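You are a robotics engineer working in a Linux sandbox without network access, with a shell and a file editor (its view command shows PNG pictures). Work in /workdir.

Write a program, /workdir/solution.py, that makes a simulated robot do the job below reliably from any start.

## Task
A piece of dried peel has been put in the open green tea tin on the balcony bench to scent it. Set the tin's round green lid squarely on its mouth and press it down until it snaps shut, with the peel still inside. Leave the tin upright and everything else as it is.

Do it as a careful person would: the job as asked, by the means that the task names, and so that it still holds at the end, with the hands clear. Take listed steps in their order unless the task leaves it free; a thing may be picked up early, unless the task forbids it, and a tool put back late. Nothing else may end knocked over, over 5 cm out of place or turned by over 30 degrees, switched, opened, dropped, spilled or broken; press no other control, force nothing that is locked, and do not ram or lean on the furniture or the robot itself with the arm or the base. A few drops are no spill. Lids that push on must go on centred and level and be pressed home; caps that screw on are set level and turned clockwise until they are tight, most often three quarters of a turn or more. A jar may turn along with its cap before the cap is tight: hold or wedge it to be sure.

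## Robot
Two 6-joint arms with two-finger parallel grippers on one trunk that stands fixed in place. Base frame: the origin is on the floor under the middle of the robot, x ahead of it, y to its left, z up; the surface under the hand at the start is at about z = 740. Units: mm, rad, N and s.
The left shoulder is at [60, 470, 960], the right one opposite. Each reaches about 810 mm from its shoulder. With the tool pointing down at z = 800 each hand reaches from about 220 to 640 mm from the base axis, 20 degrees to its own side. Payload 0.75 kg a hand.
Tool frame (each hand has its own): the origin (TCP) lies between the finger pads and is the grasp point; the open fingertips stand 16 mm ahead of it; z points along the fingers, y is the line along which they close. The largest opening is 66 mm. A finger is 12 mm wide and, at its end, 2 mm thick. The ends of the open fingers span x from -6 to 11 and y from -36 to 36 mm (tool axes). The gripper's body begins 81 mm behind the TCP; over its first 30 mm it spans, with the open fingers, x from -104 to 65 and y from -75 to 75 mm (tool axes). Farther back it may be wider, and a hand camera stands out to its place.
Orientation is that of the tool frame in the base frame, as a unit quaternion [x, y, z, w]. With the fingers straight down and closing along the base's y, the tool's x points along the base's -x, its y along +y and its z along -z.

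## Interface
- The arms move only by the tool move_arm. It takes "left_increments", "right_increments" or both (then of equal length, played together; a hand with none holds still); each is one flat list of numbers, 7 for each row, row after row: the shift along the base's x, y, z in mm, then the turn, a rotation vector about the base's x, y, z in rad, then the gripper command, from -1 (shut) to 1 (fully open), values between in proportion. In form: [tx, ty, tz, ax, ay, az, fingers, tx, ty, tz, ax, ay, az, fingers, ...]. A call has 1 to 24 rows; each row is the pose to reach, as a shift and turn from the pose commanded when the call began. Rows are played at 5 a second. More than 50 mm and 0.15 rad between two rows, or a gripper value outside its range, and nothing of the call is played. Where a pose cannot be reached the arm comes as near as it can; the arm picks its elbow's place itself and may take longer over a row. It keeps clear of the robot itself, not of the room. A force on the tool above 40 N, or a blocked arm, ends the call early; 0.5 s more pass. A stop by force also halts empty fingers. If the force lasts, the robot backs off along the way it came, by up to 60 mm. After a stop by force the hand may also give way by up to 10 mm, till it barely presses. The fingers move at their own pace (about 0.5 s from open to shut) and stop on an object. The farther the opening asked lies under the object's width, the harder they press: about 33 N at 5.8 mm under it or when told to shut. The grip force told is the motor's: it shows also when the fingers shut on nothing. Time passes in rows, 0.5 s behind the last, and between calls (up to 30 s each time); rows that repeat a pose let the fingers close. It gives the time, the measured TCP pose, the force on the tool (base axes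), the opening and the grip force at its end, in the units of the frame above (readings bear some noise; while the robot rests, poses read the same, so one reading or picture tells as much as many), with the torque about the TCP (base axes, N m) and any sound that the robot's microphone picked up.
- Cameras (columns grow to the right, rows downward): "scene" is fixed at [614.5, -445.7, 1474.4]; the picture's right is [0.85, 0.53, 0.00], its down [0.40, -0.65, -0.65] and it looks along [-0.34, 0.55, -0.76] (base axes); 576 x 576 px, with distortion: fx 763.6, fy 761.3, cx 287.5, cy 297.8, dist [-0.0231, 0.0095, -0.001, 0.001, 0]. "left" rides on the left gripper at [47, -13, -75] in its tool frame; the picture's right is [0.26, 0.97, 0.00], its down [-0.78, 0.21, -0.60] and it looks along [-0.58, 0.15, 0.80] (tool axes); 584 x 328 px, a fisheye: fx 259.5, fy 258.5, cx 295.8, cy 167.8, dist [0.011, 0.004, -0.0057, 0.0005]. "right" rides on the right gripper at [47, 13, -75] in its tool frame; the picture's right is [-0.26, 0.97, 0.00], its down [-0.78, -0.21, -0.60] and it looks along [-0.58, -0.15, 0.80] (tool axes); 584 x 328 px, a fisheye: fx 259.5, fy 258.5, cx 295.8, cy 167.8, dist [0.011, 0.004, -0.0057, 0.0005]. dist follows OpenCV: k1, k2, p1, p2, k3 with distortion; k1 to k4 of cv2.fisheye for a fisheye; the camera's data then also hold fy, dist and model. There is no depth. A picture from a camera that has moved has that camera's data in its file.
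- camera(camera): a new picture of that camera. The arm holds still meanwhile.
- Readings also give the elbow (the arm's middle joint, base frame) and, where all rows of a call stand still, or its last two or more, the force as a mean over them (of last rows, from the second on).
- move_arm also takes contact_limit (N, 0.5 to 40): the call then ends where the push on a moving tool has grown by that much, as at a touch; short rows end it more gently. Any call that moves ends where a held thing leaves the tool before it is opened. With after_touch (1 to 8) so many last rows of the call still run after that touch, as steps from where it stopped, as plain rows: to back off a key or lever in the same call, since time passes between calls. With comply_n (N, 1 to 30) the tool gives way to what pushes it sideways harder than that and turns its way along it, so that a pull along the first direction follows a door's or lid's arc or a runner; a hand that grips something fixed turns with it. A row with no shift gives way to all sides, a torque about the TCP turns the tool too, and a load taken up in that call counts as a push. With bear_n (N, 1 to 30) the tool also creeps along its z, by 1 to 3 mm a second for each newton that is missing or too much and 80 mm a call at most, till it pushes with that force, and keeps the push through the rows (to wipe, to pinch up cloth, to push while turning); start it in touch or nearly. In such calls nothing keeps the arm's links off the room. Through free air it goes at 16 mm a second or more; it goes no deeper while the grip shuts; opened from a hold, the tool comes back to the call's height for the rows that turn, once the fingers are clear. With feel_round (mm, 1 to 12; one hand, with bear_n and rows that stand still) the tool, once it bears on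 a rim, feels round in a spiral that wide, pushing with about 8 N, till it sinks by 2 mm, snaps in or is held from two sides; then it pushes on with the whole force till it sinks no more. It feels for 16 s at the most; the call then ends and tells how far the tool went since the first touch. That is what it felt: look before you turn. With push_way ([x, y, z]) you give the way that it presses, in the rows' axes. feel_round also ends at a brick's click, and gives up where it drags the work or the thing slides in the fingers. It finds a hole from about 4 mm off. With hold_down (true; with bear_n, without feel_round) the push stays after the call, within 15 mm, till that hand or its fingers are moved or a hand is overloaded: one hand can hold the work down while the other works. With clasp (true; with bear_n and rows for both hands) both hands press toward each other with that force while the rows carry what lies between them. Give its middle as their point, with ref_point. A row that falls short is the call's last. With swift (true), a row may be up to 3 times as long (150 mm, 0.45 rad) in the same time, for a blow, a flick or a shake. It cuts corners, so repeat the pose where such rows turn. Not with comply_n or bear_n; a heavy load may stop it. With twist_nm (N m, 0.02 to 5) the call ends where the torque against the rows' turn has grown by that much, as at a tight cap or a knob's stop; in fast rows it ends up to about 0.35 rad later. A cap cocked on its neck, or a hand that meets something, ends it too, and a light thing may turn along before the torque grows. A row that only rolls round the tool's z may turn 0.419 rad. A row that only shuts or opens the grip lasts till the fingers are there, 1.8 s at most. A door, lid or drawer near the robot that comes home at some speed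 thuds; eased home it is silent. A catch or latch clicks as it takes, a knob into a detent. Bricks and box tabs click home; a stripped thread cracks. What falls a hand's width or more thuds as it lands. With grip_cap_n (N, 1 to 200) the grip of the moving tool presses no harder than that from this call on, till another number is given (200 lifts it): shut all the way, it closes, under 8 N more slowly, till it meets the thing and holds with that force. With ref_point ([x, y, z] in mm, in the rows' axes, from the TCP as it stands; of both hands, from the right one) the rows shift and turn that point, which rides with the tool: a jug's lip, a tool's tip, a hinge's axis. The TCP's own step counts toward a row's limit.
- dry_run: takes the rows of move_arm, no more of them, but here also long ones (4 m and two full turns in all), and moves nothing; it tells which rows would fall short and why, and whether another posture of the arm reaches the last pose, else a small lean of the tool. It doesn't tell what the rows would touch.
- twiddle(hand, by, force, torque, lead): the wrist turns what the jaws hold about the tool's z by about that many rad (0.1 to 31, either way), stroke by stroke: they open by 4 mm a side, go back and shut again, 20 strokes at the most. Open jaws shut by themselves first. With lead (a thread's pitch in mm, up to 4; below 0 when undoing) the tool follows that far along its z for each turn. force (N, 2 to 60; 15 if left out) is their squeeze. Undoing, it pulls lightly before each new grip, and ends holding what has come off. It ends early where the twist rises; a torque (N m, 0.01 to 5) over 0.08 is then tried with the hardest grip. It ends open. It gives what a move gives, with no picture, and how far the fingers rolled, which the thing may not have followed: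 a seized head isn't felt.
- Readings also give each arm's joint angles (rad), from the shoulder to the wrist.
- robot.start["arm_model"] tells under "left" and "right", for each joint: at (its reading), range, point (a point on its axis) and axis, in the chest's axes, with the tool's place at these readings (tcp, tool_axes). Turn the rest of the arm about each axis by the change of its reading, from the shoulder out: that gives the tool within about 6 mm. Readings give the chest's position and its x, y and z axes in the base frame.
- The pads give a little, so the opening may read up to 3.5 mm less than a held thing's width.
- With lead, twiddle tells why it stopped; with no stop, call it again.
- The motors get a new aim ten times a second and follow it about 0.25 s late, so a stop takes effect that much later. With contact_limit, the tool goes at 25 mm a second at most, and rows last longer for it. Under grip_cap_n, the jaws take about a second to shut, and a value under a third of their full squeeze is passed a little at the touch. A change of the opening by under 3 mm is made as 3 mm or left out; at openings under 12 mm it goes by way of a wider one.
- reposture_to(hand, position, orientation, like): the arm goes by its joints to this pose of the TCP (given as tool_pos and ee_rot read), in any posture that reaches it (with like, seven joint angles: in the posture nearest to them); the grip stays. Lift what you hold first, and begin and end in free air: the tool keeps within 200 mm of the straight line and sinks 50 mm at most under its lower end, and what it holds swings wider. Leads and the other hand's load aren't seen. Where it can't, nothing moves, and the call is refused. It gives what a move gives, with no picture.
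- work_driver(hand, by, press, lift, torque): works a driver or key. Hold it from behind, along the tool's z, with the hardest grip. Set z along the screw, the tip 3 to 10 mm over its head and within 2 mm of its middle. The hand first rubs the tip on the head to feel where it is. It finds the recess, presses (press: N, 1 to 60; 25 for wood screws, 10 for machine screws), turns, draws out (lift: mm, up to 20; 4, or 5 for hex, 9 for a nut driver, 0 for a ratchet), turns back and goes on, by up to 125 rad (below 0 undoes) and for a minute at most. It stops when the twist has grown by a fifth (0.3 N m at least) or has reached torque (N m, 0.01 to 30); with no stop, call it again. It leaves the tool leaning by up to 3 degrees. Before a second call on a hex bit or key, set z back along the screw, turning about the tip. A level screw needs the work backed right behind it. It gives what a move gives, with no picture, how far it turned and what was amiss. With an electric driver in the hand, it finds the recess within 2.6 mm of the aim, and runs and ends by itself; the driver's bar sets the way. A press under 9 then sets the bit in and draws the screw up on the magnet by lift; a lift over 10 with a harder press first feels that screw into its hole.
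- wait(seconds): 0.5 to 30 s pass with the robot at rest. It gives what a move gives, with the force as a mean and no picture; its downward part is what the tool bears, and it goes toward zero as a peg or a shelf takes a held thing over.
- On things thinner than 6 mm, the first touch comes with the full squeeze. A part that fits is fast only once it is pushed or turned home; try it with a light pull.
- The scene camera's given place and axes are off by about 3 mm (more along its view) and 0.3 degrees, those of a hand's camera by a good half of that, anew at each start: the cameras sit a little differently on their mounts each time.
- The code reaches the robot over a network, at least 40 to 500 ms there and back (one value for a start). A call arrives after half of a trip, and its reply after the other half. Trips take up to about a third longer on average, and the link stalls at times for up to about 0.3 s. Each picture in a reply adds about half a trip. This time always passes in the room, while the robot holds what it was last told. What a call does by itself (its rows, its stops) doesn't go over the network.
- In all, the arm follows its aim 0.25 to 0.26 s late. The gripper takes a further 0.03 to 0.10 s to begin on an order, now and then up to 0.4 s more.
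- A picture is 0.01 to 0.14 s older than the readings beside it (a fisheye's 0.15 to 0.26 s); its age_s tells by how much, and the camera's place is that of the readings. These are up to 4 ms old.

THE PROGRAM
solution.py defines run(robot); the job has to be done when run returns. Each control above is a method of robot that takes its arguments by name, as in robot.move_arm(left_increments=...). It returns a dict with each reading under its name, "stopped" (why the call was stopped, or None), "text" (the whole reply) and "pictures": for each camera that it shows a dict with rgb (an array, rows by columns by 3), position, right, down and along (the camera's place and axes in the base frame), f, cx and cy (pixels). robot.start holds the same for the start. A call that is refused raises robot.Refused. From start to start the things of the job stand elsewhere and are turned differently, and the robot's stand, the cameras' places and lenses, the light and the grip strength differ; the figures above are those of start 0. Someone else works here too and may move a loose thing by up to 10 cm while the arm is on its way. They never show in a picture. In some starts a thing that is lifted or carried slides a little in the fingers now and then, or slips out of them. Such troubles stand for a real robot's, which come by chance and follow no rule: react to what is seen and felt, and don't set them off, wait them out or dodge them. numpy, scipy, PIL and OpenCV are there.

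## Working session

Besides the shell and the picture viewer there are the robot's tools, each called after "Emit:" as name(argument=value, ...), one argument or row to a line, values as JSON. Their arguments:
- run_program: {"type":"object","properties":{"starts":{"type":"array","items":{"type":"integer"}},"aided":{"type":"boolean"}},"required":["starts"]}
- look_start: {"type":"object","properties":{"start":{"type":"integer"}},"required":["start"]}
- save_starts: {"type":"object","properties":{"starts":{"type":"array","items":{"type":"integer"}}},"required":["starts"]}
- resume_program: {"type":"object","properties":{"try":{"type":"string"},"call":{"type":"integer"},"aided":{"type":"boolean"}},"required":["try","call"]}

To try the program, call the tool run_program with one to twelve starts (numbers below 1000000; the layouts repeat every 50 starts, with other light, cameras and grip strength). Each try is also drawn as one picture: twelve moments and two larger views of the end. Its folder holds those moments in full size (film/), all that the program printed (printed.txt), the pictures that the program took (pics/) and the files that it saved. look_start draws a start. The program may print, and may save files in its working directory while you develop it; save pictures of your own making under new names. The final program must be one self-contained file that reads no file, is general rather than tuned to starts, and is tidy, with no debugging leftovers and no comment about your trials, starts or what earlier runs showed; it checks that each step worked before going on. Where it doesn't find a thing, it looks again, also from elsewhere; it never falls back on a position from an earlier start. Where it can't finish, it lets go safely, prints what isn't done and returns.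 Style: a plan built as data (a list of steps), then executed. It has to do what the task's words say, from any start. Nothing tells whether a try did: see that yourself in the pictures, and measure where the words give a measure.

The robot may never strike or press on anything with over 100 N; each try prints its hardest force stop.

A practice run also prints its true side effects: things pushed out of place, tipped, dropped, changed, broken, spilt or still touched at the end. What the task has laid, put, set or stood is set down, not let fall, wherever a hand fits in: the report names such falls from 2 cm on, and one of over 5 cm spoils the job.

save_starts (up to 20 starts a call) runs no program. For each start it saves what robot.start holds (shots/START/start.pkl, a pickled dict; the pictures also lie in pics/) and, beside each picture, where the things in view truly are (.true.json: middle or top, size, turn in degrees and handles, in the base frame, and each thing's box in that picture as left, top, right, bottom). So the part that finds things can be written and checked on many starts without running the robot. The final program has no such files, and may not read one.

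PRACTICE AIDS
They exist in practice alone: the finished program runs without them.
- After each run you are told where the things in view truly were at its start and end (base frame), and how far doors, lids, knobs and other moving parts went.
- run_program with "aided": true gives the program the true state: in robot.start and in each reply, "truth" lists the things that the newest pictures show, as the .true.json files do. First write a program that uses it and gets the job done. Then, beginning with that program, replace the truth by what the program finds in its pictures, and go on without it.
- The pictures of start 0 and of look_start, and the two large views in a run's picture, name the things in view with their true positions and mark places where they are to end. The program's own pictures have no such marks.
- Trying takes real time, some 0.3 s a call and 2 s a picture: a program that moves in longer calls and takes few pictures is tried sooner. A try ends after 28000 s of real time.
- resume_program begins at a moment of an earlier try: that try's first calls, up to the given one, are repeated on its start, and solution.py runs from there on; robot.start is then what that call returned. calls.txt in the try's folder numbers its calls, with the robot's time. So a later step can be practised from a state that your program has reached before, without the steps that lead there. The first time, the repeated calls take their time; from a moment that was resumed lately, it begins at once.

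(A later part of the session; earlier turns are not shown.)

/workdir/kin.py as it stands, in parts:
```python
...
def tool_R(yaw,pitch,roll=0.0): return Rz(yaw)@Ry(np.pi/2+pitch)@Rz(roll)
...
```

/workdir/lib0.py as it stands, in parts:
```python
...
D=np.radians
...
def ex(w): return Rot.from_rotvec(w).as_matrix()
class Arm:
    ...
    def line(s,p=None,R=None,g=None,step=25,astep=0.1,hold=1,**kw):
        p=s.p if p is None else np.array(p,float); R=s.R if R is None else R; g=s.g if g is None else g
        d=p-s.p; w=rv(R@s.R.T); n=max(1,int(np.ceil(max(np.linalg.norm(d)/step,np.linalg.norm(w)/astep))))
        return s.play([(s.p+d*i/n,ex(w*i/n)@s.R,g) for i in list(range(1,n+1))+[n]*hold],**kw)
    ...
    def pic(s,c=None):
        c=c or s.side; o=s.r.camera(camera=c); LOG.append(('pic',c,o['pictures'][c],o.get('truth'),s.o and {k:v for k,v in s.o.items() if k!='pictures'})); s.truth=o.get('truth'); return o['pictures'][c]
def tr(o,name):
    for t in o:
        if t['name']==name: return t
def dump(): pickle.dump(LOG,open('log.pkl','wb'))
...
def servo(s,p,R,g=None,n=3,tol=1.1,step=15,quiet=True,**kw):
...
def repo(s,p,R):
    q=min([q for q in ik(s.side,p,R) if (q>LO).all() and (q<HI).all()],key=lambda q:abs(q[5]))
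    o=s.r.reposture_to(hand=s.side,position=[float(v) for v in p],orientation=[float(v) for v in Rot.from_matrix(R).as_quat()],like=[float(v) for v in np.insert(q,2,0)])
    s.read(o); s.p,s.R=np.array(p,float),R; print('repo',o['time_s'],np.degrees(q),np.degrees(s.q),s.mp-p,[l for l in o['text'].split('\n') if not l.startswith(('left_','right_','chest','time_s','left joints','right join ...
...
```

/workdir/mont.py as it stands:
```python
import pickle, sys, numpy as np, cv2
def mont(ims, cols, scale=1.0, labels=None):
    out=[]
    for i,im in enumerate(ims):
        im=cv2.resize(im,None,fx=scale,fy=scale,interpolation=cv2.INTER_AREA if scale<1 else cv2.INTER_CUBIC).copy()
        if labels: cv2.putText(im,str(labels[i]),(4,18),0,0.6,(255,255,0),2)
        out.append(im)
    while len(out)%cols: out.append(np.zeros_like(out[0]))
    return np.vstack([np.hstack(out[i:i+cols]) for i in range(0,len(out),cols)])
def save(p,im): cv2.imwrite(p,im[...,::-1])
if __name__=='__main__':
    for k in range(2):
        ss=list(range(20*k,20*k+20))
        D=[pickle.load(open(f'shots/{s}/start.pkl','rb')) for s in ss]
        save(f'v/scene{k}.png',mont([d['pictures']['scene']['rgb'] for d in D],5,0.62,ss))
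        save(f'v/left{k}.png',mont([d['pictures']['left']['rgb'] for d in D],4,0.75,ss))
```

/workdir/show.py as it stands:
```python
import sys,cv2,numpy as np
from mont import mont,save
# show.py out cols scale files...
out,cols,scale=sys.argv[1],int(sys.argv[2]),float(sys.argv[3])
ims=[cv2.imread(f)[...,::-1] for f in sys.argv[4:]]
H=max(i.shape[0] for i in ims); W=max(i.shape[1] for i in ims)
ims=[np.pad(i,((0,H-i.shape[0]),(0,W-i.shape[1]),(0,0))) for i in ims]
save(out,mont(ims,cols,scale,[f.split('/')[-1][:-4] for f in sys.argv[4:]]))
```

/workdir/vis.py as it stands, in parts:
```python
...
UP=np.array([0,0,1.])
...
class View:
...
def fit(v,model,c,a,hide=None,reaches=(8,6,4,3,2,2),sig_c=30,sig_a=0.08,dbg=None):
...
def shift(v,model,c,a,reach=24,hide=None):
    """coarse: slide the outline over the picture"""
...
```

Emit:
run_program(
  starts=[7,57,107],
  aided=true,
)

```text
start 7: the program ran to its end; ended at 80 s after 67 calls; force stops 0; side effects: none; picture: runs/011_start7/film.png
truly, at the start (base frame, mm): green tea tin middle [530.0, -112.0, 803.0], turned 90.0 degrees; lid middle [510.0, 80.0, 777.0], turned 90.0 degrees; laundry soap middle [510.0, 80.0, 756.0], turned 90.0 degrees; iron heat dial middle [430.0, 395.0, 819.0], turned to 0.0 degrees (shut 0.0, open 270.0); dried peel middle [530.0, -112.0, 749.0], turned 90.0 degrees; clothes peg middle [350.0, -392.0, 745.0], turned 120.0 degrees; iron middle [430.0, 380.0, 816.0], turned 90.0 degrees
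truly, at the end (base frame, mm): green tea tin middle [538.0, -115.0, 803.0], turned 88.0 degrees; lid middle [538.0, -115.0, 867.0], turned 64.0 degrees; clothes peg middle [629.0, -357.0, 749.0], turned 90.0 degrees; clothes peg middle [655.0, -359.0, 749.0], turned 91.0 degrees; clothes peg middle [680.0, -353.0, 749.0], turned 90.0 degrees; laundry soap middle [503.0, 82.0, 756.0], turned 86.0 degrees; clothes peg middle [629.0, -425.0, 749.0], turned 92.0 degrees; peg basket middle [650.0, -422.0, 765.0], turned 90.0 degrees; clothes peg middle [655.0, -431.0, 749.0], turned 88.0 degrees; clothes peg middle [681.0, -425.0, 749.0], turned 92.0 degrees; clothes peg middle [629.0, -496.0, 749.0], turned 91.0 degrees; clothes peg middle [654.0, -501.0, 749.0], turned 90.0 degrees; clothes peg middle [680.0, -495.0, 749.0], turned 89.0 degrees; clothes peg middle [706.0, -498.0, 749.0], turned 90.0 degrees; spring onion pot middle [730.0, 220.0, 919.0], turned 90.0 degrees
truly, parts that move: iron heat dial turns from 0 (shut) to 270 (open) degrees: 0 at the start, 0 to 0 on the way, 0 at the end
variant 1
repo 3.6 [ 64.    26.06  98.1   99.94 -55.1   24.92] [ 63.88  26.53  97.8   99.98 -54.77  25.32] [ 0.7 -0.7 -2.4] []
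  * lifted lid ([511.0, 58.0, 923.0], 13, [906.0, 939.0]) tin ([530.0, -112.0, 803.0], 0)
  *  lid ([524.0, -104.0, 910.0], 16, [891.0, 929.0]) tin ([530.0, -112.0, 803.0], 0)
   tin [ 521.63 -122.35  874.41] [-2.97  4.23] 0.85 128
  * [-40.01  14.08  49.11] lid [ -8.82   4.71 910.  ] 16 [891.0, 929.0] tin [530.0, -112.0, 803.0] 0
   tin [ 519.86 -124.57  875.68] [-3.09  4.47] 0.84 126
  * [-42.18  13.01  50.15] lid [-10.21   2.96 915.  ] 10 [902.0, 928.0] tin [530.0, -112.0, 803.0] 0
   tin [ 518.9  -122.98  875.49] [-3.69  4.67] 0.78 98
  * [-41.35   8.78  30.16] lid [ -9.42  -1.08 895.  ] 9 [883.0, 907.0] tin [530.0, -112.0, 803.0] 0
   tin [ 520.75 -123.47  873.74] [-3.07  4.93] 0.84 92
  * [-44.61   8.83  21.16] lid [ -9.85  -0.18 884.  ] 9 [872.0, 897.0] tin [530.0, -112.0, 803.0] 0
   tin [ 526.34 -123.88  872.01] [-1.49  4.6 ] 0.79 64
  * [-48.39   7.37  11.23] lid [ -8.1   -1.57 876.  ] 7 [865.0, 886.0] tin [531.0, -112.0, 804.0] 1
   tin [ 523.23 -117.93  884.23] [-1.06  5.59] 0.61 55
  * [-37.62   7.38  -9.22] lid [ -4.47   0.12 873.  ] 1 [868.0, 879.0] tin [535.0, -113.0, 806.0] 4
  * open -0.6 lid [ -4.47   0.12 870.  ] 8 [859.0, 881.0] tin [532.0, -113.0, 803.0] 0
  * open -0.2 lid [ -4.47   0.12 870.  ] 7 [860.0, 880.0] tin [532.0, -113.0, 803.0] 0
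  * open 0.4 lid [ -4.47   0.12 870.  ] 7 [860.0, 880.0] tin [532.0, -113.0, 803.0] 0
  * away lid [ -4.47   0.12 870.  ] 7 [860.0, 880.0] tin [532.0, -113.0, 803.0] 0
   tin [ 526.71 -123.17  874.07] [-2.8   5.53] 0.69 81
   tin [ 529.27 -125.16  869.22] [-1.55  4.72] 0.89 56
  * [-60.41  -0.21   0.49] lid [ -4.47   0.12 870.  ] 7 [860.0, 880.0] tin [532.0, -113.0, 803.0] 0
  * push [-47.7   -0.29  -0.34] lid [  0.   0. 868.] 1 [863.0, 873.0] tin [532.0, -113.0, 803.0] 0
  * push [-45.46  -0.82  -2.43] lid [  0.42  -0.91 867.  ] 0 [863.0, 872.0] tin [533.0, -113.0, 804.0] 0
  * push [-43.     0.32  -2.63] lid [  0.91   0.42 868.  ] 0 [863.0, 872.0] tin [535.0, -114.0, 804.0] 0
  * push [-39.66   0.28  -1.41] lid [  1.33  -0.48 868.  ] 1 [862.0, 874.0] tin [538.0, -115.0, 804.0] 1
  * away lid [  0.   0. 867.] 0 [863.0, 872.0] tin [538.0, -115.0, 803.0] 0

start 57: the program ran to its end; ended at 108 s after 85 calls; force stops 0; side effects: none; picture: runs/011_start57/film.png
truly, at the start (base frame, mm): green tea tin middle [530.0, -112.0, 803.0], turned 90.0 degrees; lid middle [510.0, 80.0, 777.0], turned 90.0 degrees; laundry soap middle [510.0, 80.0, 756.0], turned 90.0 degrees; iron heat dial middle [430.0, 395.0, 819.0], turned to 0.0 degrees (shut 0.0, open 270.0); iron middle [430.0, 380.0, 816.0], turned 90.0 degrees; clothes peg middle [350.0, -392.0, 745.0], turned 120.0 degrees; mill water cup middle [460.0, -520.0, 783.0], turned 90.0 degrees; soaked bean cup middle [350.0, -540.0, 783.0], turned 90.0 degrees; clothes peg middle [604.0, -352.0, 749.0], turned 89.0 degrees; spring onion pot middle [730.0, 220.0, 919.0], turned 90.0 degrees; clothes peg middle [629.0, -357.0, 749.0], turned 90.0 degrees
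truly, at the end (base frame, mm): green tea tin middle [535.0, -114.0, 803.0], turned 104.0 degrees; clothes peg middle [604.0, -352.0, 749.0], turned 89.0 degrees; clothes peg middle [629.0, -357.0, 749.0], turned 90.0 degrees; lid middle [447.0, -48.0, 745.0], turned 43.0 degrees; clothes peg middle [655.0, -359.0, 749.0], turned 91.0 degrees; clothes peg middle [680.0, -353.0, 749.0], turned 90.0 degrees; clothes peg middle [604.0, -423.0, 749.0], turned 91.0 degrees; laundry soap middle [499.0, 82.0, 756.0], turned 84.0 degrees; clothes peg middle [629.0, -425.0, 749.0], turned 92.0 degrees; peg basket middle [650.0, -422.0, 765.0], turned 90.0 degrees; clothes peg middle [655.0, -431.0, 749.0], turned 88.0 degrees; clothes peg middle [681.0, -425.0, 749.0], turned 92.0 degrees; clothes peg middle [629.0, -496.0, 749.0], turned 91.0 degrees; clothes peg middle [654.0, -501.0, 749.0], turned 90.0 degrees; clothes peg middle [680.0, -495.0, 749.0], turned 89.0 degrees; clothes peg middle [706.0, -498.0, 749.0], turned 90.0 degrees
truly, parts that move: iron heat dial turns from 0 (shut) to 270 (open) degrees: 0 at the start, 0 to 0 on the way, 0 at the end
29.0, -113.0, 804.0] 0
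   tin [ 527.25 -121.8   870.76] [-1.81  3.33] 0.86 78
  * [-46.21   5.26  16.64] lid [-18.37  -0.84 878.  ] 17 [861.0, 896.0] tin [530.0, -114.0, 804.0] 1
   tin [ 527.91 -122.43  871.36] [-1.4   3.36] 0.8 77
  * [-42.82   5.58  11.17] lid [-14.8   -1.39 877.  ] 12 [863.0, 891.0] tin [531.0, -115.0, 804.0] 2
   tin [ 528.11 -121.57  877.57] [0.31 3.17] 0.69 60
  * [-43.79   5.76  -5.42] lid [-13.41   0.37 873.  ] 2 [867.0, 880.0] tin [531.0, -116.0, 805.0] 2
  * open -0.6 lid [-15.22  -0.48 870.  ] 9 [857.0, 882.0] tin [529.0, -116.0, 803.0] 0
  * open -0.2 lid [-15.22  -0.48 870.  ] 11 [857.0, 883.0] tin [529.0, -116.0, 803.0] 0
  * open 0.4 lid [-15.22  -0.48 870.  ] 10 [857.0, 883.0] tin [529.0, -116.0, 803.0] 0
  * away lid [-30.39   1.28 868.  ] 13 [853.0, 882.0] tin [530.0, -116.0, 803.0] 0
   tin [ 529.61 -120.26  879.61] [1.76 3.72] 0.75 54
   tin [ 535.59 -125.17  873.37] [3.09 2.32] 0.87 44
  * [-90.97   2.56   0.91] lid [-30.39   1.28 868.  ] 13 [853.0, 882.0] tin [530.0, -116.0, 803.0] 0
  * push [-74.4    1.8   -1.26] lid [-30.39   1.28 868.  ] 13 [853.0, 882.0] tin [530.0, -116.0, 803.0] 0
  * push [-71.16   1.55  -3.27] lid [-30.39   1.28 868.  ] 13 [853.0, 882.0] tin [530.0, -116.0, 803.0] 0
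  * push [-67.56   0.82   0.38] lid [-30.39   1.28 868.  ] 13 [853.0, 882.0] tin [530.0, -116.0, 803.0] 0
  * push [-65.24   0.99  -2.89] lid [-30.39   1.28 868.  ] 13 [853.0, 882.0] tin [530.0, -116.0, 803.0] 0
  * push [-62.42   1.44  -1.98] lid [-30.39   1.28 868.  ] 13 [853.0, 882.0] tin [530.0, -116.0, 803.0] 0
  * push [-57.88   3.13  -4.37] lid [-30.39   1.28 868.  ] 18 [850.0, 887.0] tin [530.0, -116.0, 803.0] 0
  * push [-55.76   1.59   0.77] lid [-30.39   1.28 868.  ] 13 [853.0, 882.0] tin [530.0, -116.0, 803.0] 0
  * push [-52.68   1.94  -1.23] lid [-30.39   1.28 868.  ] 13 [853.0, 882.0] tin [530.0, -116.0, 803.0] 0
  * push [-50.52   2.24  -1.95] lid [-29.96   0.37 868.  ] 14 [852.0, 884.0] tin [530.0, -116.0, 803.0] 0
  * push [-47.08   1.17  -1.18] lid [-29.96   0.37 868.  ] 14 [852.0, 883.0] tin [530.0, -116.0, 803.0] 0
  * push [-43.36  -0.16  -0.9 ] lid [-29.06   0.79 868.  ] 13 [853.0, 882.0] tin [530.0, -116.0, 803.0] 0
  * push [-40.95   0.01  -1.14] lid [-29.06   0.79 868.  ] 13 [853.0, 883.0] tin [532.0, -117.0, 804.0] 0
  * push [-38.86   0.72  -0.89] lid [-28.15   1.22 868.  ] 13 [853.0, 882.0] tin [533.0, -118.0, 803.0] 0
  * away lid [-47.12  11.13 805.  ] 93 [755.0, 856.0] tin [535.0, -114.0, 804.0] 1

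start 107: the program ran to its end; ended at 89 s after 77 calls; force stops 0; side effects: none; picture: runs/011_start107/film.png
truly, at the start (base frame, mm): green tea tin middle [530.0, -112.0, 803.0], turned 90.0 degrees; lid middle [510.0, 80.0, 777.0], turned 90.0 degrees; laundry soap middle [510.0, 80.0, 756.0], turned 90.0 degrees; iron heat dial middle [430.0, 395.0, 819.0], turned to 0.0 degrees (shut 0.0, open 270.0); rice bowl middle [330.0, -670.0, 768.0], turned -90.0 degrees; iron middle [430.0, 380.0, 816.0], turned 90.0 degrees; soaked bean cup middle [350.0, -540.0, 783.0], turned 90.0 degrees; stone bean mill runner stone middle [550.0, -992.0, 941.0], turned to 0.0 degrees (shut 0.0, open 360.0); spring onion pot middle [730.0, 220.0, 919.0], turned 90.0 degrees; mill water cup middle [460.0, -520.0, 783.0], turned 90.0 degrees; stone bean mill middle [522.0, -1000.0, 906.0], turned -90.0 degrees; iron cord middle [659.0, 391.0, 772.0]
truly, at the end (base frame, mm): green tea tin middle [531.0, -115.0, 803.0], turned 93.0 degrees; lid middle [533.0, -114.0, 870.0], turned 58.0 degrees; clothes peg middle [629.0, -357.0, 749.0], turned 90.0 degrees; clothes peg middle [655.0, -359.0, 749.0], turned 91.0 degrees; clothes peg middle [680.0, -353.0, 749.0], turned 90.0 degrees; laundry soap middle [502.0, 82.0, 756.0], turned 86.0 degrees; clothes peg middle [629.0, -425.0, 749.0], turned 92.0 degrees; peg basket middle [650.0, -422.0, 765.0], turned 90.0 degrees; clothes peg middle [350.0, -392.0, 745.0], turned 120.0 degrees; clothes peg middle [655.0, -431.0, 749.0], turned 88.0 degrees; clothes peg middle [681.0, -425.0, 749.0], turned 92.0 degrees; mill water cup middle [460.0, -520.0, 783.0], turned 90.0 degrees; clothes peg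 middle [629.0, -496.0, 749.0], turned 91.0 degrees; clothes peg middle [654.0, -501.0, 749.0], turned 90.0 degrees; clothes peg middle [680.0, -495.0, 749.0], turned 89.0 degrees; clothes peg middle [706.0, -498.0, 749.0], turned 90.0 degrees
truly, parts that move: iron heat dial turns from 0 (shut) to 270 (open) degrees: 0 at the start, 0 to 0 on the way, 0 at the end; stone bean mill runner stone turns from 0 (shut) to 360 (open) degrees: 0 at the start, 0 to 0 on the way, 0 at the end
  lid ([514.0, -98.0, 909.0], 19, [888.0, 931.0]) tin ([530.0, -112.0, 803.0], 0)
   tin [ 521.26 -125.61  875.25] [-2.84  4.73] 0.74 116
  * [-41.44  17.56  48.22] lid [-20.42   5.93 909.  ] 19 [888.0, 931.0] tin [530.0, -112.0, 803.0] 0
   tin [ 518.73 -127.28  877.58] [-3.2   5.02] 0.71 109
  * [-41.43  15.75  47.51] lid [-20.48   3.69 913.  ] 13 [897.0, 928.0] tin [530.0, -112.0, 803.0] 0
   tin [ 518.43 -126.1   876.55] [-3.59  4.8 ] 0.73 101
  * [-42.22  11.24  30.38] lid [-21.51  -1.2  895.  ] 13 [879.0, 910.0] tin [530.0, -112.0, 803.0] 0
   tin [ 519.54 -125.95  875.8 ] [-3.21  5.09] 0.82 93
  * [-44.21  11.83  19.21] lid [-21.02   0.13 883.  ] 13 [867.0, 899.0] tin [530.0, -112.0, 803.0] 0
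   tin [ 519.84 -125.94  875.65] [-3.08  4.91] 0.75 73
  * [-42.19  12.1   10.85] lid [-17.46  -0.42 876.  ] 11 [863.0, 889.0] tin [530.0, -112.0, 804.0] 0
   tin [ 519.3  -127.6   875.99] [-3.13  4.28] 0.73 68
  * [-43.08  12.21   4.9 ] lid [-17.88   0.49 874.  ] 6 [865.0, 883.0] tin [529.0, -114.0, 804.0] 1
  * open -0.6 lid [-20.96   2.36 869.  ] 13 [854.0, 884.0] tin [529.0, -113.0, 804.0] 0
  * open -0.2 lid [-20.96   2.36 869.  ] 12 [855.0, 883.0] tin [529.0, -113.0, 803.0] 0
  * open 0.4 lid [-20.96   2.36 869.  ] 12 [855.0, 883.0] tin [529.0, -113.0, 803.0] 0
  * away lid [-20.96   2.36 869.  ] 12 [855.0, 883.0] tin [529.0, -113.0, 803.0] 0
   tin [ 518.49 -125.03  878.85] [-4.38  6.3 ] 0.71 65
   tin [ 524.42 -130.55  873.17] [-2.28  5.11] 0.83 64
  * [-80.99   4.14   1.71] lid [-20.96   2.36 869.  ] 12 [855.0, 883.0] tin [529.0, -113.0, 803.0] 0
  * push [-65.06   1.5   -2.59] lid [-13.83   1.27 870.  ] 10 [858.0, 882.0] tin [529.0, -113.0, 803.0] 0
  * push [-61.98   2.72  -2.27] lid [-10.69   1.63 870.  ] 9 [858.0, 882.0] tin [529.0, -113.0, 803.0] 0
  * push [-59.23   2.67  -2.39] lid [ -8.46   1.57 870.  ] 9 [859.0, 882.0] tin [529.0, -113.0, 803.0] 0
  * push [-55.07   1.16   0.24] lid [ -3.99   1.45 870.  ] 7 [859.0, 881.0] tin [529.0, -113.0, 803.0] 0
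  * push [-52.9    2.51  -2.29] lid [  1.81   0.85 870.  ] 5 [859.0, 880.0] tin [529.0, -113.0, 803.0] 0
  * push [-50.18   2.72  -3.55] lid [  1.81   0.85 870.  ] 5 [859.0, 880.0] tin [529.0, -113.0, 803.0] 0
  * push [-46.51   2.95  -1.98] lid [  2.72   1.27 870.  ] 6 [859.0, 881.0] tin [529.0, -114.0, 804.0] 1
  * push [-43.52   1.64  -0.52] lid [  3.63   1.69 871.  ] 7 [859.0, 882.0] tin [530.0, -115.0, 805.0] 2
  * away lid [  1.39   1.75 870.  ] 5 [859.0, 880.0] tin [531.0, -115.0, 803.0] 0
```

```bash
cd /workdir; ls runs/011_start7/pics/*.png | wc -l; head -12 runs/011_start57/printed.txt; head -4 runs/011_start107/printed.txt; python show.py v/a.png 4 0.7 $(ls runs/011_start7/pics/*.png | tail -12) $(ls runs/011_start107/pics/*.png | tail -8)
```

```text
23
variant 2
repo 3.5 [ 64.    26.06  98.1   99.94 -55.1   24.92] [ 63.83  26.3   98.09  99.92 -54.49  25.1 ] [ 0.8  0.2 -2.9] []
  * lifted lid ([500.0, 66.0, 912.0], 37, [879.0, 945.0]) tin ([530.0, -112.0, 803.0], 0)
  *  lid ([510.0, -99.0, 900.0], 36, [868.0, 932.0]) tin ([530.0, -112.0, 803.0], 0)
   tin [ 526.27 -118.25  869.7 ] [-2.38  3.57] 0.88 124
  * [-44.18   8.13  49.51] lid [-23.62   3.33 900.  ] 36 [868.0, 932.0] tin [530.0, -112.0, 803.0] 0
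   tin [ 525.06 -120.65  870.34] [-2.3   4.15] 0.85 118
  * [-43.55   7.01  50.54] lid [-21.45   1.03 903.  ] 31 [876.0, 930.0] tin [529.0, -112.0, 803.0] 0
   tin [ 525.53 -120.35  869.46] [-2.34  4.35] 0.81 93
  * [-43.43   5.62  32.15] lid [-20.12   0.55 884.  ] 30 [858.0, 910.0] tin [529.0, -113.0, 804.0] 0
   tin [ 527.25 -121.8   870.76] [-1.81  3.33] 0.86 78
  * [-46.21   5.26  16.64] lid [-18.37  -0.84 878.  ] 17 [861.0, 896.0] tin [530.0, -114.0, 804.0] 1
variant 0
repo 3.5 [ 64.    26.06  98.1   99.94 -55.1   24.92] [ 63.83  26.41  97.92  99.98 -54.49  25.1 ] [ 0.5 -0.9 -2.6] []
  * lifted lid ([507.0, 65.0, 921.0], 19, [899.0, 944.0]) tin ([530.0, -112.0, 803.0], 0)
  *  lid ([514.0, -98.0, 909.0], 19, [888.0, 931.0]) tin ([530.0, -112.0, 803.0], 0)
```

View /workdir/v/a.png

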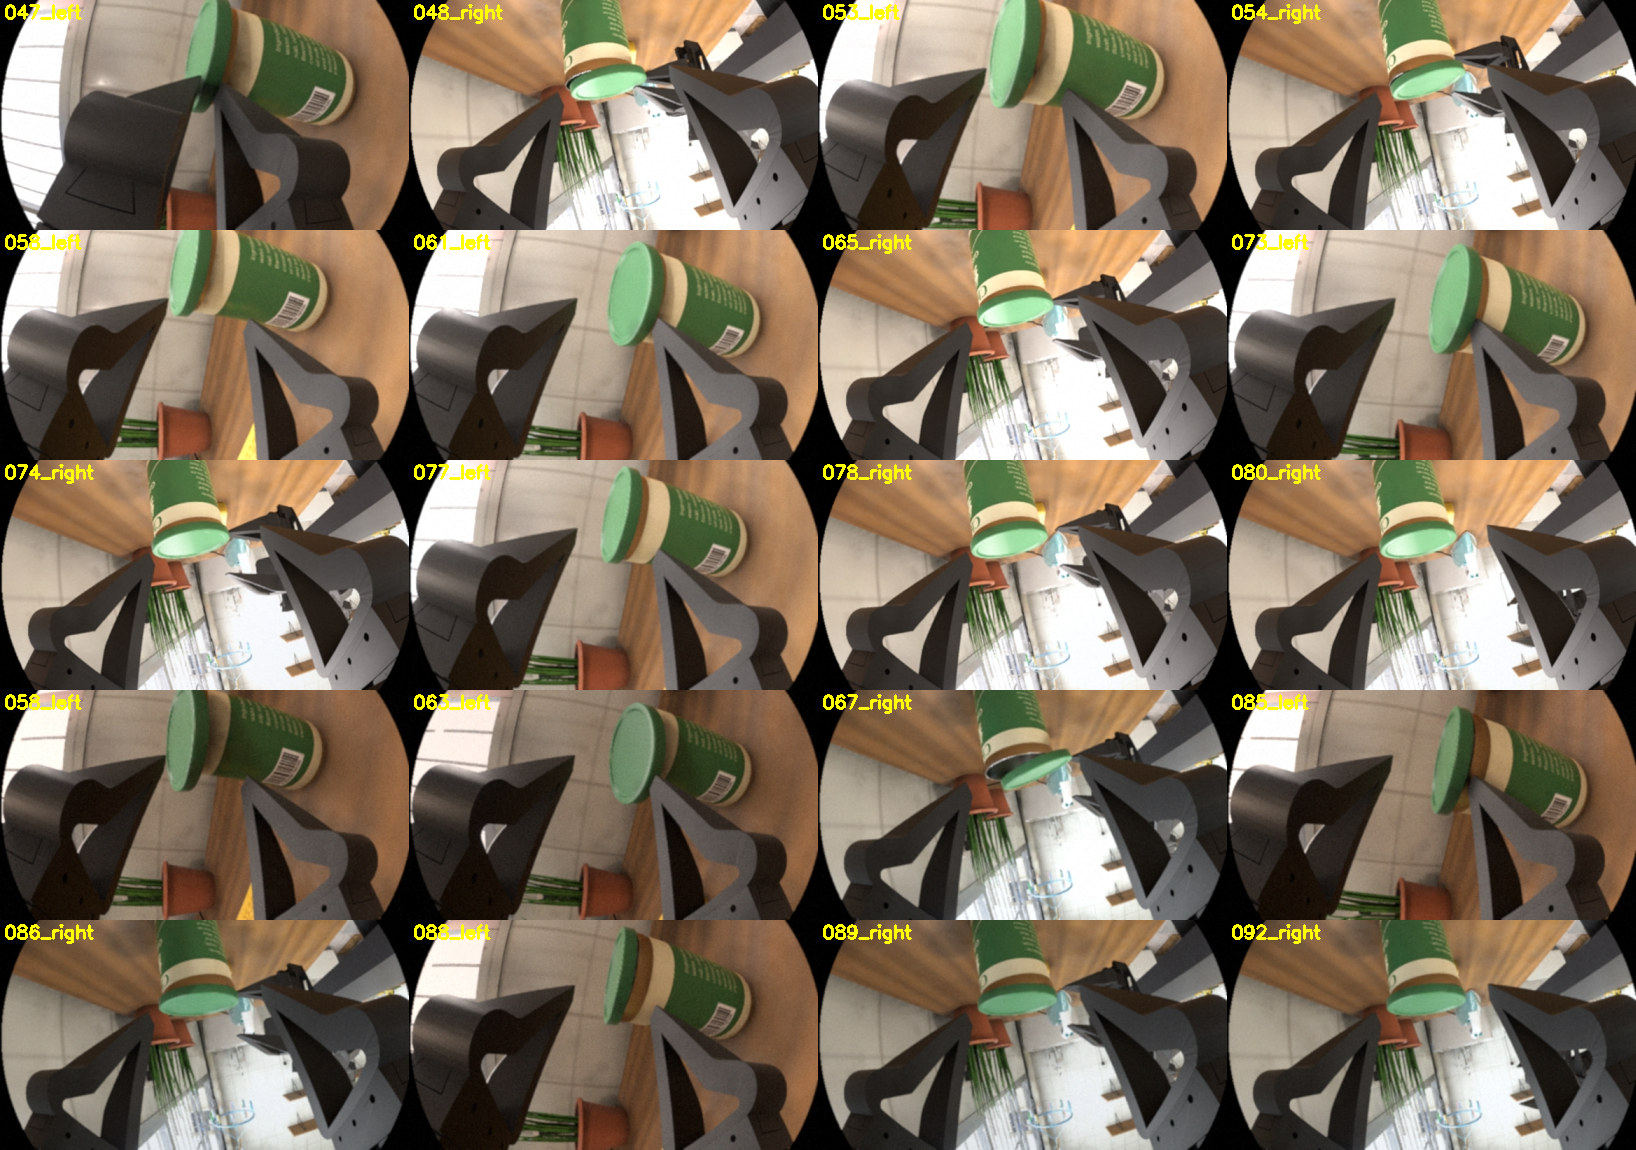

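```bash
cd /workdir; tail -3 runs/011_start7/calls.txt | cut -c1-150; tail -3 runs/011_start107/calls.txt | cut -c1-150; grep -n "" runs/011_start7/calls.txt | sed -n 44,56p | cut -c1-110
cat > e4.py <<'E'
EXP='b2'
def align(a):
    w=np.cross(UP,a); n=np.linalg.norm(w); return ex(w/max(n,1e-9)*np.arcsin(n))
def view(A): return View(A.pic(),A.mp,A.mR,A.gap)
def run(robot):
    L=Arm(robot,'left'); A=Arm(robot,'right'); A.pic()
    def rel(tag):
        l=tr(A.truth,'lid'); t=tr(A.truth,'green tea tin')
        print('  *',tag,A.mp,A.F,'lid',l and (l['centre'],l['tilt'],l['foot_top_z']),'tin',t and (t['centre'],t['tilt']))
    top=np.array(tr(A.truth,'green tea tin')['centre']); top[2]=867
    L.line(L.p+[-60,60,60])
    yaw=np.arctan2(top[1]+470,top[0]-60); f=np.array([np.cos(yaw),np.sin(yaw),0]); R=tool_R(yaw,D(72),0)
    A.line(A.p+[0,0,60]); A.repo(top-70*f+[0,0,90],R); A.line(g=-1); A.servo(top-70*f+[0,0,70],R)
    v=view(A); t=fit(v,tin_edges,shift(v,tin_edges,top,UP),UP); print(t); c=t['c']; C=align(t['a']); rel('look')
    A.servo(c+C@(UP*25)-16.5*R[:,2],R); A.pic(); A.servo(c+C@(UP*14)-16.5*R[:,2],R); A.pic(); rel('hover')
    for k in range(14):
        o=A.line(A.p-[0,0,5],hold=2); A.pic(); rel(f'cmd {A.p[2]:.0f}')
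        if o['stopped']: break
    A.line(A.mp+[0,0,50]); A.pic(); rel('up'); A.line(A.mp-70*f); A.pic(); rel('up')
    dump()
E
cat kin.py lib0.py vis.py e4.py > solution.py
```

```text
65 77.3 s camera
66 79.3 s move_arm
67 79.5 s camera
75 87.0 s camera
76 88.9 s move_arm
77 89.1 s camera
44:44 57.2 s camera
45:45 57.5 s camera
46:46 59.1 s move_arm
47:47 60.4 s move_arm
48:48 60.6 s camera
49:49 62.4 s move_arm
50:50 63.7 s move_arm
51:51 63.9 s camera
52:52 65.4 s move_arm
53:53 66.7 s move_arm
54:54 66.9 s camera
55:55 68.3 s move_arm
56:56 69.6 s move_arm
```

Emit:
resume_program(
  try="011_start7",
  call=66,
  aided=true,
)

```text
start 7: the program ran to its end; ended at 121 s after 43 calls; force stops 1, the hardest at 40 N; side effects: none; picture: runs/012_start7/film.png
truly, at the start (base frame, mm): green tea tin middle [530.0, -112.0, 803.0], turned 90.0 degrees; lid middle [510.0, 80.0, 777.0], turned 90.0 degrees; laundry soap middle [510.0, 80.0, 756.0], turned 90.0 degrees; iron heat dial middle [430.0, 395.0, 819.0], turned to 0.0 degrees (shut 0.0, open 270.0); dried peel middle [530.0, -112.0, 749.0], turned 90.0 degrees; clothes peg middle [350.0, -392.0, 745.0], turned 120.0 degrees; iron middle [430.0, 380.0, 816.0], turned 90.0 degrees
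truly, at the end (base frame, mm): green tea tin middle [541.0, -115.0, 803.0], turned 88.0 degrees; lid middle [541.0, -115.0, 866.0], turned 64.0 degrees; laundry soap middle [503.0, 82.0, 756.0], turned 86.0 degrees; clothes peg middle [604.0, -352.0, 749.0], turned 89.0 degrees; clothes peg middle [629.0, -357.0, 749.0], turned 90.0 degrees; clothes peg middle [655.0, -359.0, 749.0], turned 91.0 degrees; clothes peg middle [680.0, -353.0, 749.0], turned 90.0 degrees; clothes peg middle [350.0, -392.0, 745.0], turned 120.0 degrees; clothes peg middle [604.0, -423.0, 749.0], turned 91.0 degrees; clothes peg middle [629.0, -425.0, 749.0], turned 92.0 degrees; peg basket middle [650.0, -422.0, 765.0], turned 90.0 degrees; clothes peg middle [655.0, -431.0, 749.0], turned 88.0 degrees; clothes peg middle [681.0, -425.0, 749.0], turned 92.0 degrees; mill water cup middle [460.0, -520.0, 783.0], turned 90.0 degrees; clothes peg middle [629.0, -496.0, 749.0], turned 91.0 degrees; clothes peg middle [654.0, -501.0, 749.0], turned 90.0 degrees
truly, parts that move: iron heat dial turns from 0 (shut) to 270 (open) degrees: 0 at the start, 0 to 0 on the way, 0 at the end
0.5   -1.26 -24.2 ] []
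{'c': array([ 539.31, -117.15,  859.35]), 'a': array([ 0.01, -0.02,  1.  ]), 'score': np.float32(0.6909213), 'n': np.float32(107.78372), 'sd': array([0.77, 0.54, 1.44, 0.  , 0.  ])}
  * look [ 481.3 -157.7  936.2] [-11.1  -7.4   0.7] lid ([538.0, -115.0, 867.0], 0, [863.0, 872.0]) tin ([538.0, -115.0, 803.0], 0)
  * hover [ 535.2 -121.2  890.3] [-13.8 -11.1   0.7] lid ([538.0, -116.0, 867.0], 0, [863.0, 872.0]) tin ([538.0, -115.0, 803.0], 0)
  * cmd 893 [ 536.5 -120.3  890.4] [1.8 1.3 6.7] lid ([539.0, -115.0, 867.0], 0, [863.0, 872.0]) tin ([538.0, -115.0, 803.0], 0)
  * cmd 888 [ 538.  -119.2  890.2] [ 7.7  6.3 12.9] lid ([540.0, -114.0, 868.0], 1, [862.0, 873.0]) tin ([539.0, -115.0, 804.0], 1)
  * cmd 883 [ 539.3 -118.4  889.7] [11.2  9.4 17.3] lid ([542.0, -113.0, 867.0], 0, [862.0, 873.0]) tin ([540.0, -114.0, 804.0], 1)
   >> ['heard: snap']
  * cmd 878 [ 540.7 -117.6  889.9] [10.8  7.5 19. ] lid ([543.0, -112.0, 867.0], 2, [860.0, 874.0]) tin ([541.0, -113.0, 805.0], 2)
  * cmd 873 [ 541.9 -116.5  890.3] [10.7  8.5 21.7] lid ([544.0, -111.0, 868.0], 3, [860.0, 875.0]) tin ([542.0, -112.0, 805.0], 3)
  * cmd 868 [ 542.7 -115.9  890.4] [ 8.2  6.2 24. ] lid ([545.0, -110.0, 868.0], 3, [860.0, 875.0]) tin ([542.0, -112.0, 805.0], 3)
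  * cmd 863 [ 544.4 -114.8  890.6] [12.3  8.1 28.3] lid ([547.0, -109.0, 868.0], 4, [860.0, 876.0]) tin ([544.0, -111.0, 806.0], 4)
  * cmd 858 [ 545.4 -114.2  890.7] [ 7.1  5.1 27.7] lid ([548.0, -108.0, 868.0], 4, [860.0, 877.0]) tin ([544.0, -110.0, 806.0], 4)
  * cmd 853 [ 546.8 -113.1  890.9] [12.4 10.4 32.8] lid ([549.0, -107.0, 868.0], 4, [859.0, 877.0]) tin ([545.0, -110.0, 806.0], 4)
  * cmd 848 [ 548.1 -112.2  891.1] [10.9  8.  35.2] lid ([550.0, -106.0, 869.0], 5, [859.0, 878.0]) tin ([546.0, -109.0, 806.0], 5)
   >> ['stops so far: 1, the hardest at 40 N', 'stopped in row 3 (right hand): the force on the tool passed its limit at 40 N (the readings are from after the stop); the commanded pose is now the measured one']
  * cmd 892 [ 549.6 -111.7  891.5] [-3.  -1.8 -1.5] lid ([541.0, -115.0, 866.0], 0, [861.0, 871.0]) tin ([541.0, -115.0, 803.0], 0)
   >> ['stops so far: 1, the hardest at 40 N']
  * up [ 547.9 -113.3  920.2] [-1.9 -0.8 -9.2] lid ([541.0, -115.0, 866.0], 0, [861.0, 871.0]) tin ([541.0, -115.0, 803.0], 0)
   >> ['stops so far: 1, the hardest at 40 N']
  * up [ 491.5 -154.6  911.7] [17.4 13.2 -0.8] lid ([541.0, -115.0, 866.0], 0, [861.0, 871.0]) tin ([541.0, -115.0, 803.0], 0)
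```

Emit:
resume_program(
  try="011_start107",
  call=76,
  aided=true,
)

```text
start 107: the program ran to its end; ended at 127 s after 41 calls; force stops 1, the hardest at 40 N; side effects: none; picture: runs/013_start107/film.png
truly, at the start (base frame, mm): green tea tin middle [530.0, -112.0, 803.0], turned 90.0 degrees; lid middle [510.0, 80.0, 777.0], turned 90.0 degrees; laundry soap middle [510.0, 80.0, 756.0], turned 90.0 degrees; iron heat dial middle [430.0, 395.0, 819.0], turned to 0.0 degrees (shut 0.0, open 270.0); rice bowl middle [330.0, -670.0, 768.0], turned -90.0 degrees; iron middle [430.0, 380.0, 816.0], turned 90.0 degrees; soaked bean cup middle [350.0, -540.0, 783.0], turned 90.0 degrees; stone bean mill runner stone middle [550.0, -992.0, 941.0], turned to 0.0 degrees (shut 0.0, open 360.0); spring onion pot middle [730.0, 220.0, 919.0], turned 90.0 degrees; mill water cup middle [460.0, -520.0, 783.0], turned 90.0 degrees; stone bean mill middle [522.0, -1000.0, 906.0], turned -90.0 degrees; iron cord middle [659.0, 391.0, 772.0]
truly, at the end (base frame, mm): green tea tin middle [535.0, -112.0, 803.0], turned 95.0 degrees; lid middle [540.0, -111.0, 870.0], turned 58.0 degrees; laundry soap middle [502.0, 82.0, 756.0], turned 86.0 degrees; clothes peg middle [604.0, -352.0, 749.0], turned 89.0 degrees; clothes peg middle [629.0, -357.0, 749.0], turned 90.0 degrees; clothes peg middle [655.0, -359.0, 749.0], turned 91.0 degrees; clothes peg middle [350.0, -392.0, 745.0], turned 120.0 degrees; clothes peg middle [680.0, -353.0, 749.0], turned 90.0 degrees; clothes peg middle [604.0, -423.0, 749.0], turned 91.0 degrees; clothes peg middle [629.0, -425.0, 749.0], turned 92.0 degrees; peg basket middle [650.0, -422.0, 765.0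], turned 90.0 degrees; clothes peg middle [655.0, -431.0, 749.0], turned 88.0 degrees; clothes peg middle [681.0, -425.0, 749.0], turned 92.0 degrees; mill water cup middle [460.0, -520.0, 783.0], turned 90.0 degrees; clothes peg middle [629.0, -496.0, 749.0], turned 91.0 degrees; clothes peg middle [654.0, -501.0, 749.0], turned 90.0 degrees
truly, parts that move: iron heat dial turns from 0 (shut) to 270 (open) degrees: 0 at the start, 0 to 0 on the way, 0 at the end; stone bean mill runner stone turns from 0 (shut) to 360 (open) degrees: 0 at the start, 0 to 0 on the way, 0 at the end
repo 94.6 [37.01 21.6  81.82  0.   58.58  0.  ] [36.78 24.41 81.59  0.29 58.9  -0.29] [ -0.5   -1.77 -24.  ] []
{'c': array([ 532.53, -117.95,  860.43]), 'a': array([ 0.01, -0.02,  1.  ]), 'score': np.float32(0.77000326), 'n': np.float32(117.8105), 'sd': array([0.83, 0.55, 1.56, 0.  , 0.01])}
  * look [ 474.1 -156.6  937.4] [-12.8  -9.7  -2.3] lid ([533.0, -114.0, 870.0], 5, [859.0, 880.0]) tin ([531.0, -115.0, 803.0], 0)
  * hover [ 530.5 -121.8  893.1] [-4.2 -3.9  8.9] lid ([534.0, -114.0, 870.0], 5, [859.0, 880.0]) tin ([531.0, -115.0, 804.0], 0)
  * cmd 883 [ 531.4 -120.9  892.8] [ 7.1  3.6 15.8] lid ([535.0, -113.0, 869.0], 6, [858.0, 881.0]) tin ([532.0, -114.0, 804.0], 0)
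  * cmd 878 [ 533.  -119.9  893.2] [ 7.4  4.  20.7] lid ([537.0, -112.0, 870.0], 7, [858.0, 881.0]) tin ([532.0, -114.0, 804.0], 1)
  * cmd 873 [ 533.9 -119.2  893. ] [11.7  6.9 24. ] lid ([538.0, -111.0, 870.0], 7, [858.0, 882.0]) tin ([533.0, -113.0, 804.0], 1)
  * cmd 868 [ 535.3 -118.1  893.5] [12.2  5.8 26. ] lid ([539.0, -110.0, 870.0], 8, [857.0, 883.0]) tin ([534.0, -113.0, 804.0], 2)
  * cmd 863 [ 536.5 -117.4  893.6] [ 9.3  5.1 29.1] lid ([540.0, -109.0, 870.0], 8, [857.0, 883.0]) tin ([534.0, -112.0, 805.0], 2)
  * cmd 858 [ 538.2 -116.2  893.9] [ 8.8  6.2 31.5] lid ([542.0, -108.0, 870.0], 9, [857.0, 884.0]) tin ([535.0, -111.0, 805.0], 3)
  * cmd 853 [ 539.6 -114.9  894.2] [ 9.1  5.4 34.2] lid ([543.0, -106.0, 871.0], 9, [856.0, 885.0]) tin ([536.0, -110.0, 805.0], 3)
  * cmd 848 [ 540.8 -114.   894.4] [ 4.9  2.1 35. ] lid ([545.0, -105.0, 871.0], 10, [856.0, 885.0]) tin ([537.0, -109.0, 806.0], 4)
  * cmd 843 [ 542.2 -113.3  894.2] [ 7.5  5.2 38. ] lid ([546.0, -104.0, 871.0], 10, [856.0, 886.0]) tin ([538.0, -109.0, 806.0], 4)
   >> ['stops so far: 1, the hardest at 40 N', 'stopped in row 3 (right hand): the force on the tool passed its limit at 40 N (the readings are from after the stop); the commanded pose is now the measured one']
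  * cmd 896 [ 544.5 -112.4  895.8] [-3.2 -2.7  0.3] lid ([548.0, -104.0, 872.0], 11, [856.0, 887.0]) tin ([539.0, -108.0, 806.0], 5)
   >> ['stops so far: 1, the hardest at 40 N']
  * up [ 543.  -114.2  923.8] [-1.8 -1.3 -8.3] lid ([540.0, -111.0, 870.0], 7, [858.0, 881.0]) tin ([535.0, -112.0, 803.0], 0)
   >> ['stops so far: 1, the hardest at 40 N']
  * up [ 486.9 -156.   912.6] [17.5 13.2 -0.7] lid ([540.0, -111.0, 870.0], 7, [858.0, 881.0]) tin ([535.0, -112.0, 803.0], 0)
```

```bash
cd /workdir
python - <<'E'
import pickle,numpy as np
np.set_printoptions(precision=1,suppress=True,linewidth=200)
L=pickle.load(open('runs/011_start57/log.pkl','rb'))
for e in L:
    if e[0]=='move' and e[1]=='left':
        o=e[5]; l=[t for t in o['truth'] if t['name']=='lid']
        if 50<o['time_s']<80: print(o['time_s'],e[2],o['left_tool_pos'],e[4],o['left_finger_gap'],o['stopped'],l and (l[0]['centre'],l[0]['tilt']))
E
ls runs/011_start57/pics/*.png; python show.py v/a.png 4 0.7 $(ls runs/011_start57/pics/*.png | tail -n +4 | head -16)
```

```text
50.6 [475.8 -87.5 870. ] [478.1, -92.1, 888.8] -1 9.0 None ([517.0, -110.0, 877.0], 12)
52.7 [476.7 -88.5 865.4] [477.6, -90.9, 879.9] -1 12.3 None ([518.0, -109.0, 873.0], 2)
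54.2 [478.1 -89.7 866.9] [477.8, -91.7, 879.8] -1 12.3 None ([519.0, -110.0, 873.0], 2)
56.8 [478.1 -89.7 866.9] [477.5, -90.9, 870.2] -0.6 17.6 None ([515.0, -110.0, 870.0], 9)
58.4 [478.1 -89.7 866.9] [477.1, -89.9, 866.1] -0.2 26.9 None ([515.0, -110.0, 870.0], 11)
59.9 [478.1 -89.7 866.9] [476.7, -89.0, 860.4] 0.4 45.9 None ([515.0, -110.0, 870.0], 10)
62.2 [456.4 -81.8 888.9] [456.3, -77.4, 852.6] 0.4 45.9 None ([503.0, -102.0, 868.0], 19)
63.5 [453.9 -82.6 896.7] [454.0, -78.2, 861.3] 0.4 45.9 None ([503.0, -102.0, 868.0], 13)
65.6 [447.3 -81.7 939.1] [446.4, -79.7, 904.0] 0.4 45.9 None ([503.0, -102.0, 868.0], 13)
67.0 [452.1 -81.4 943.5] [449.5, -78.3, 904.3] 0.4 45.9 None ([503.0, -102.0, 868.0], 13)
68.3 [449.4 -83.3 943.5] [448.7, -79.3, 905.1] 0.4 45.9 None ([503.0, -102.0, 868.0], 13)
70.0 [462.  -89.  919.5] [460.0, -86.6, 908.1] 0.4 45.9 None ([503.0, -102.0, 868.0], 13)
71.3 [459.8 -91.  912.3] [459.7, -87.0, 901.5] 0.4 45.9 None ([503.0, -102.0, 868.0], 13)
73.1 [465.6 -90.9 912.9] [463.9, -87.9, 902.7] 0.4 45.9 None ([503.0, -102.0, 868.0], 13)
74.6 [468.3 -91.8 912. ] [465.4, -89.7, 900.4] 0.4 45.9 None ([503.0, -102.0, 868.0], 13)
75.9 [469.6 -92.6 935.1] [466.6, -89.5, 900.6] 0.4 45.9 None ([503.0, -102.0, 868.0], 13)
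77.2 [471.5 -93.2 914.9] [469.2, -90.7, 903.3] 0.4 45.9 None ([503.0, -102.0, 868.0], 13)
78.6 [471.5 -93.  912.4] [469.7, -91.2, 904.1] 0.4 45.9 None ([503.0, -102.0, 868.0], 13)
79.9 [473.7 -93.8 909.5] [470.7, -92.0, 898.6] 0.4 45.9 None ([503.0, -102.0, 868.0], 13)
runs/011_start57/pics/000_left.png
runs/011_start57/pics/000_right.png
runs/011_start57/pics/000_scene.png
runs/011_start57/pics/013_left.png
runs/011_start57/pics/017_left.png
runs/011_start57/pics/023_left.png
runs/011_start57/pics/028_left.png
runs/011_start57/pics/033_left.png
runs/011_start57/pics/038_left.png
runs/011_start57/pics/042_left.png
runs/011_start57/pics/043_right.png
runs/011_start57/pics/047_left.png
runs/011_start57/pics/048_right.png
runs/011_start57/pics/053_left.png
runs/011_start57/pics/054_right.png
runs/011_start57/pics/058_left.png
runs/011_start57/pics/063_left.png
runs/011_start57/pics/066_right.png
runs/011_start57/pics/096_left.png
runs/011_start57/pics/097_right.png
runs/011_start57/pics/099_left.png
runs/011_start57/pics/100_right.png
runs/011_start57/pics/103_right.png
```

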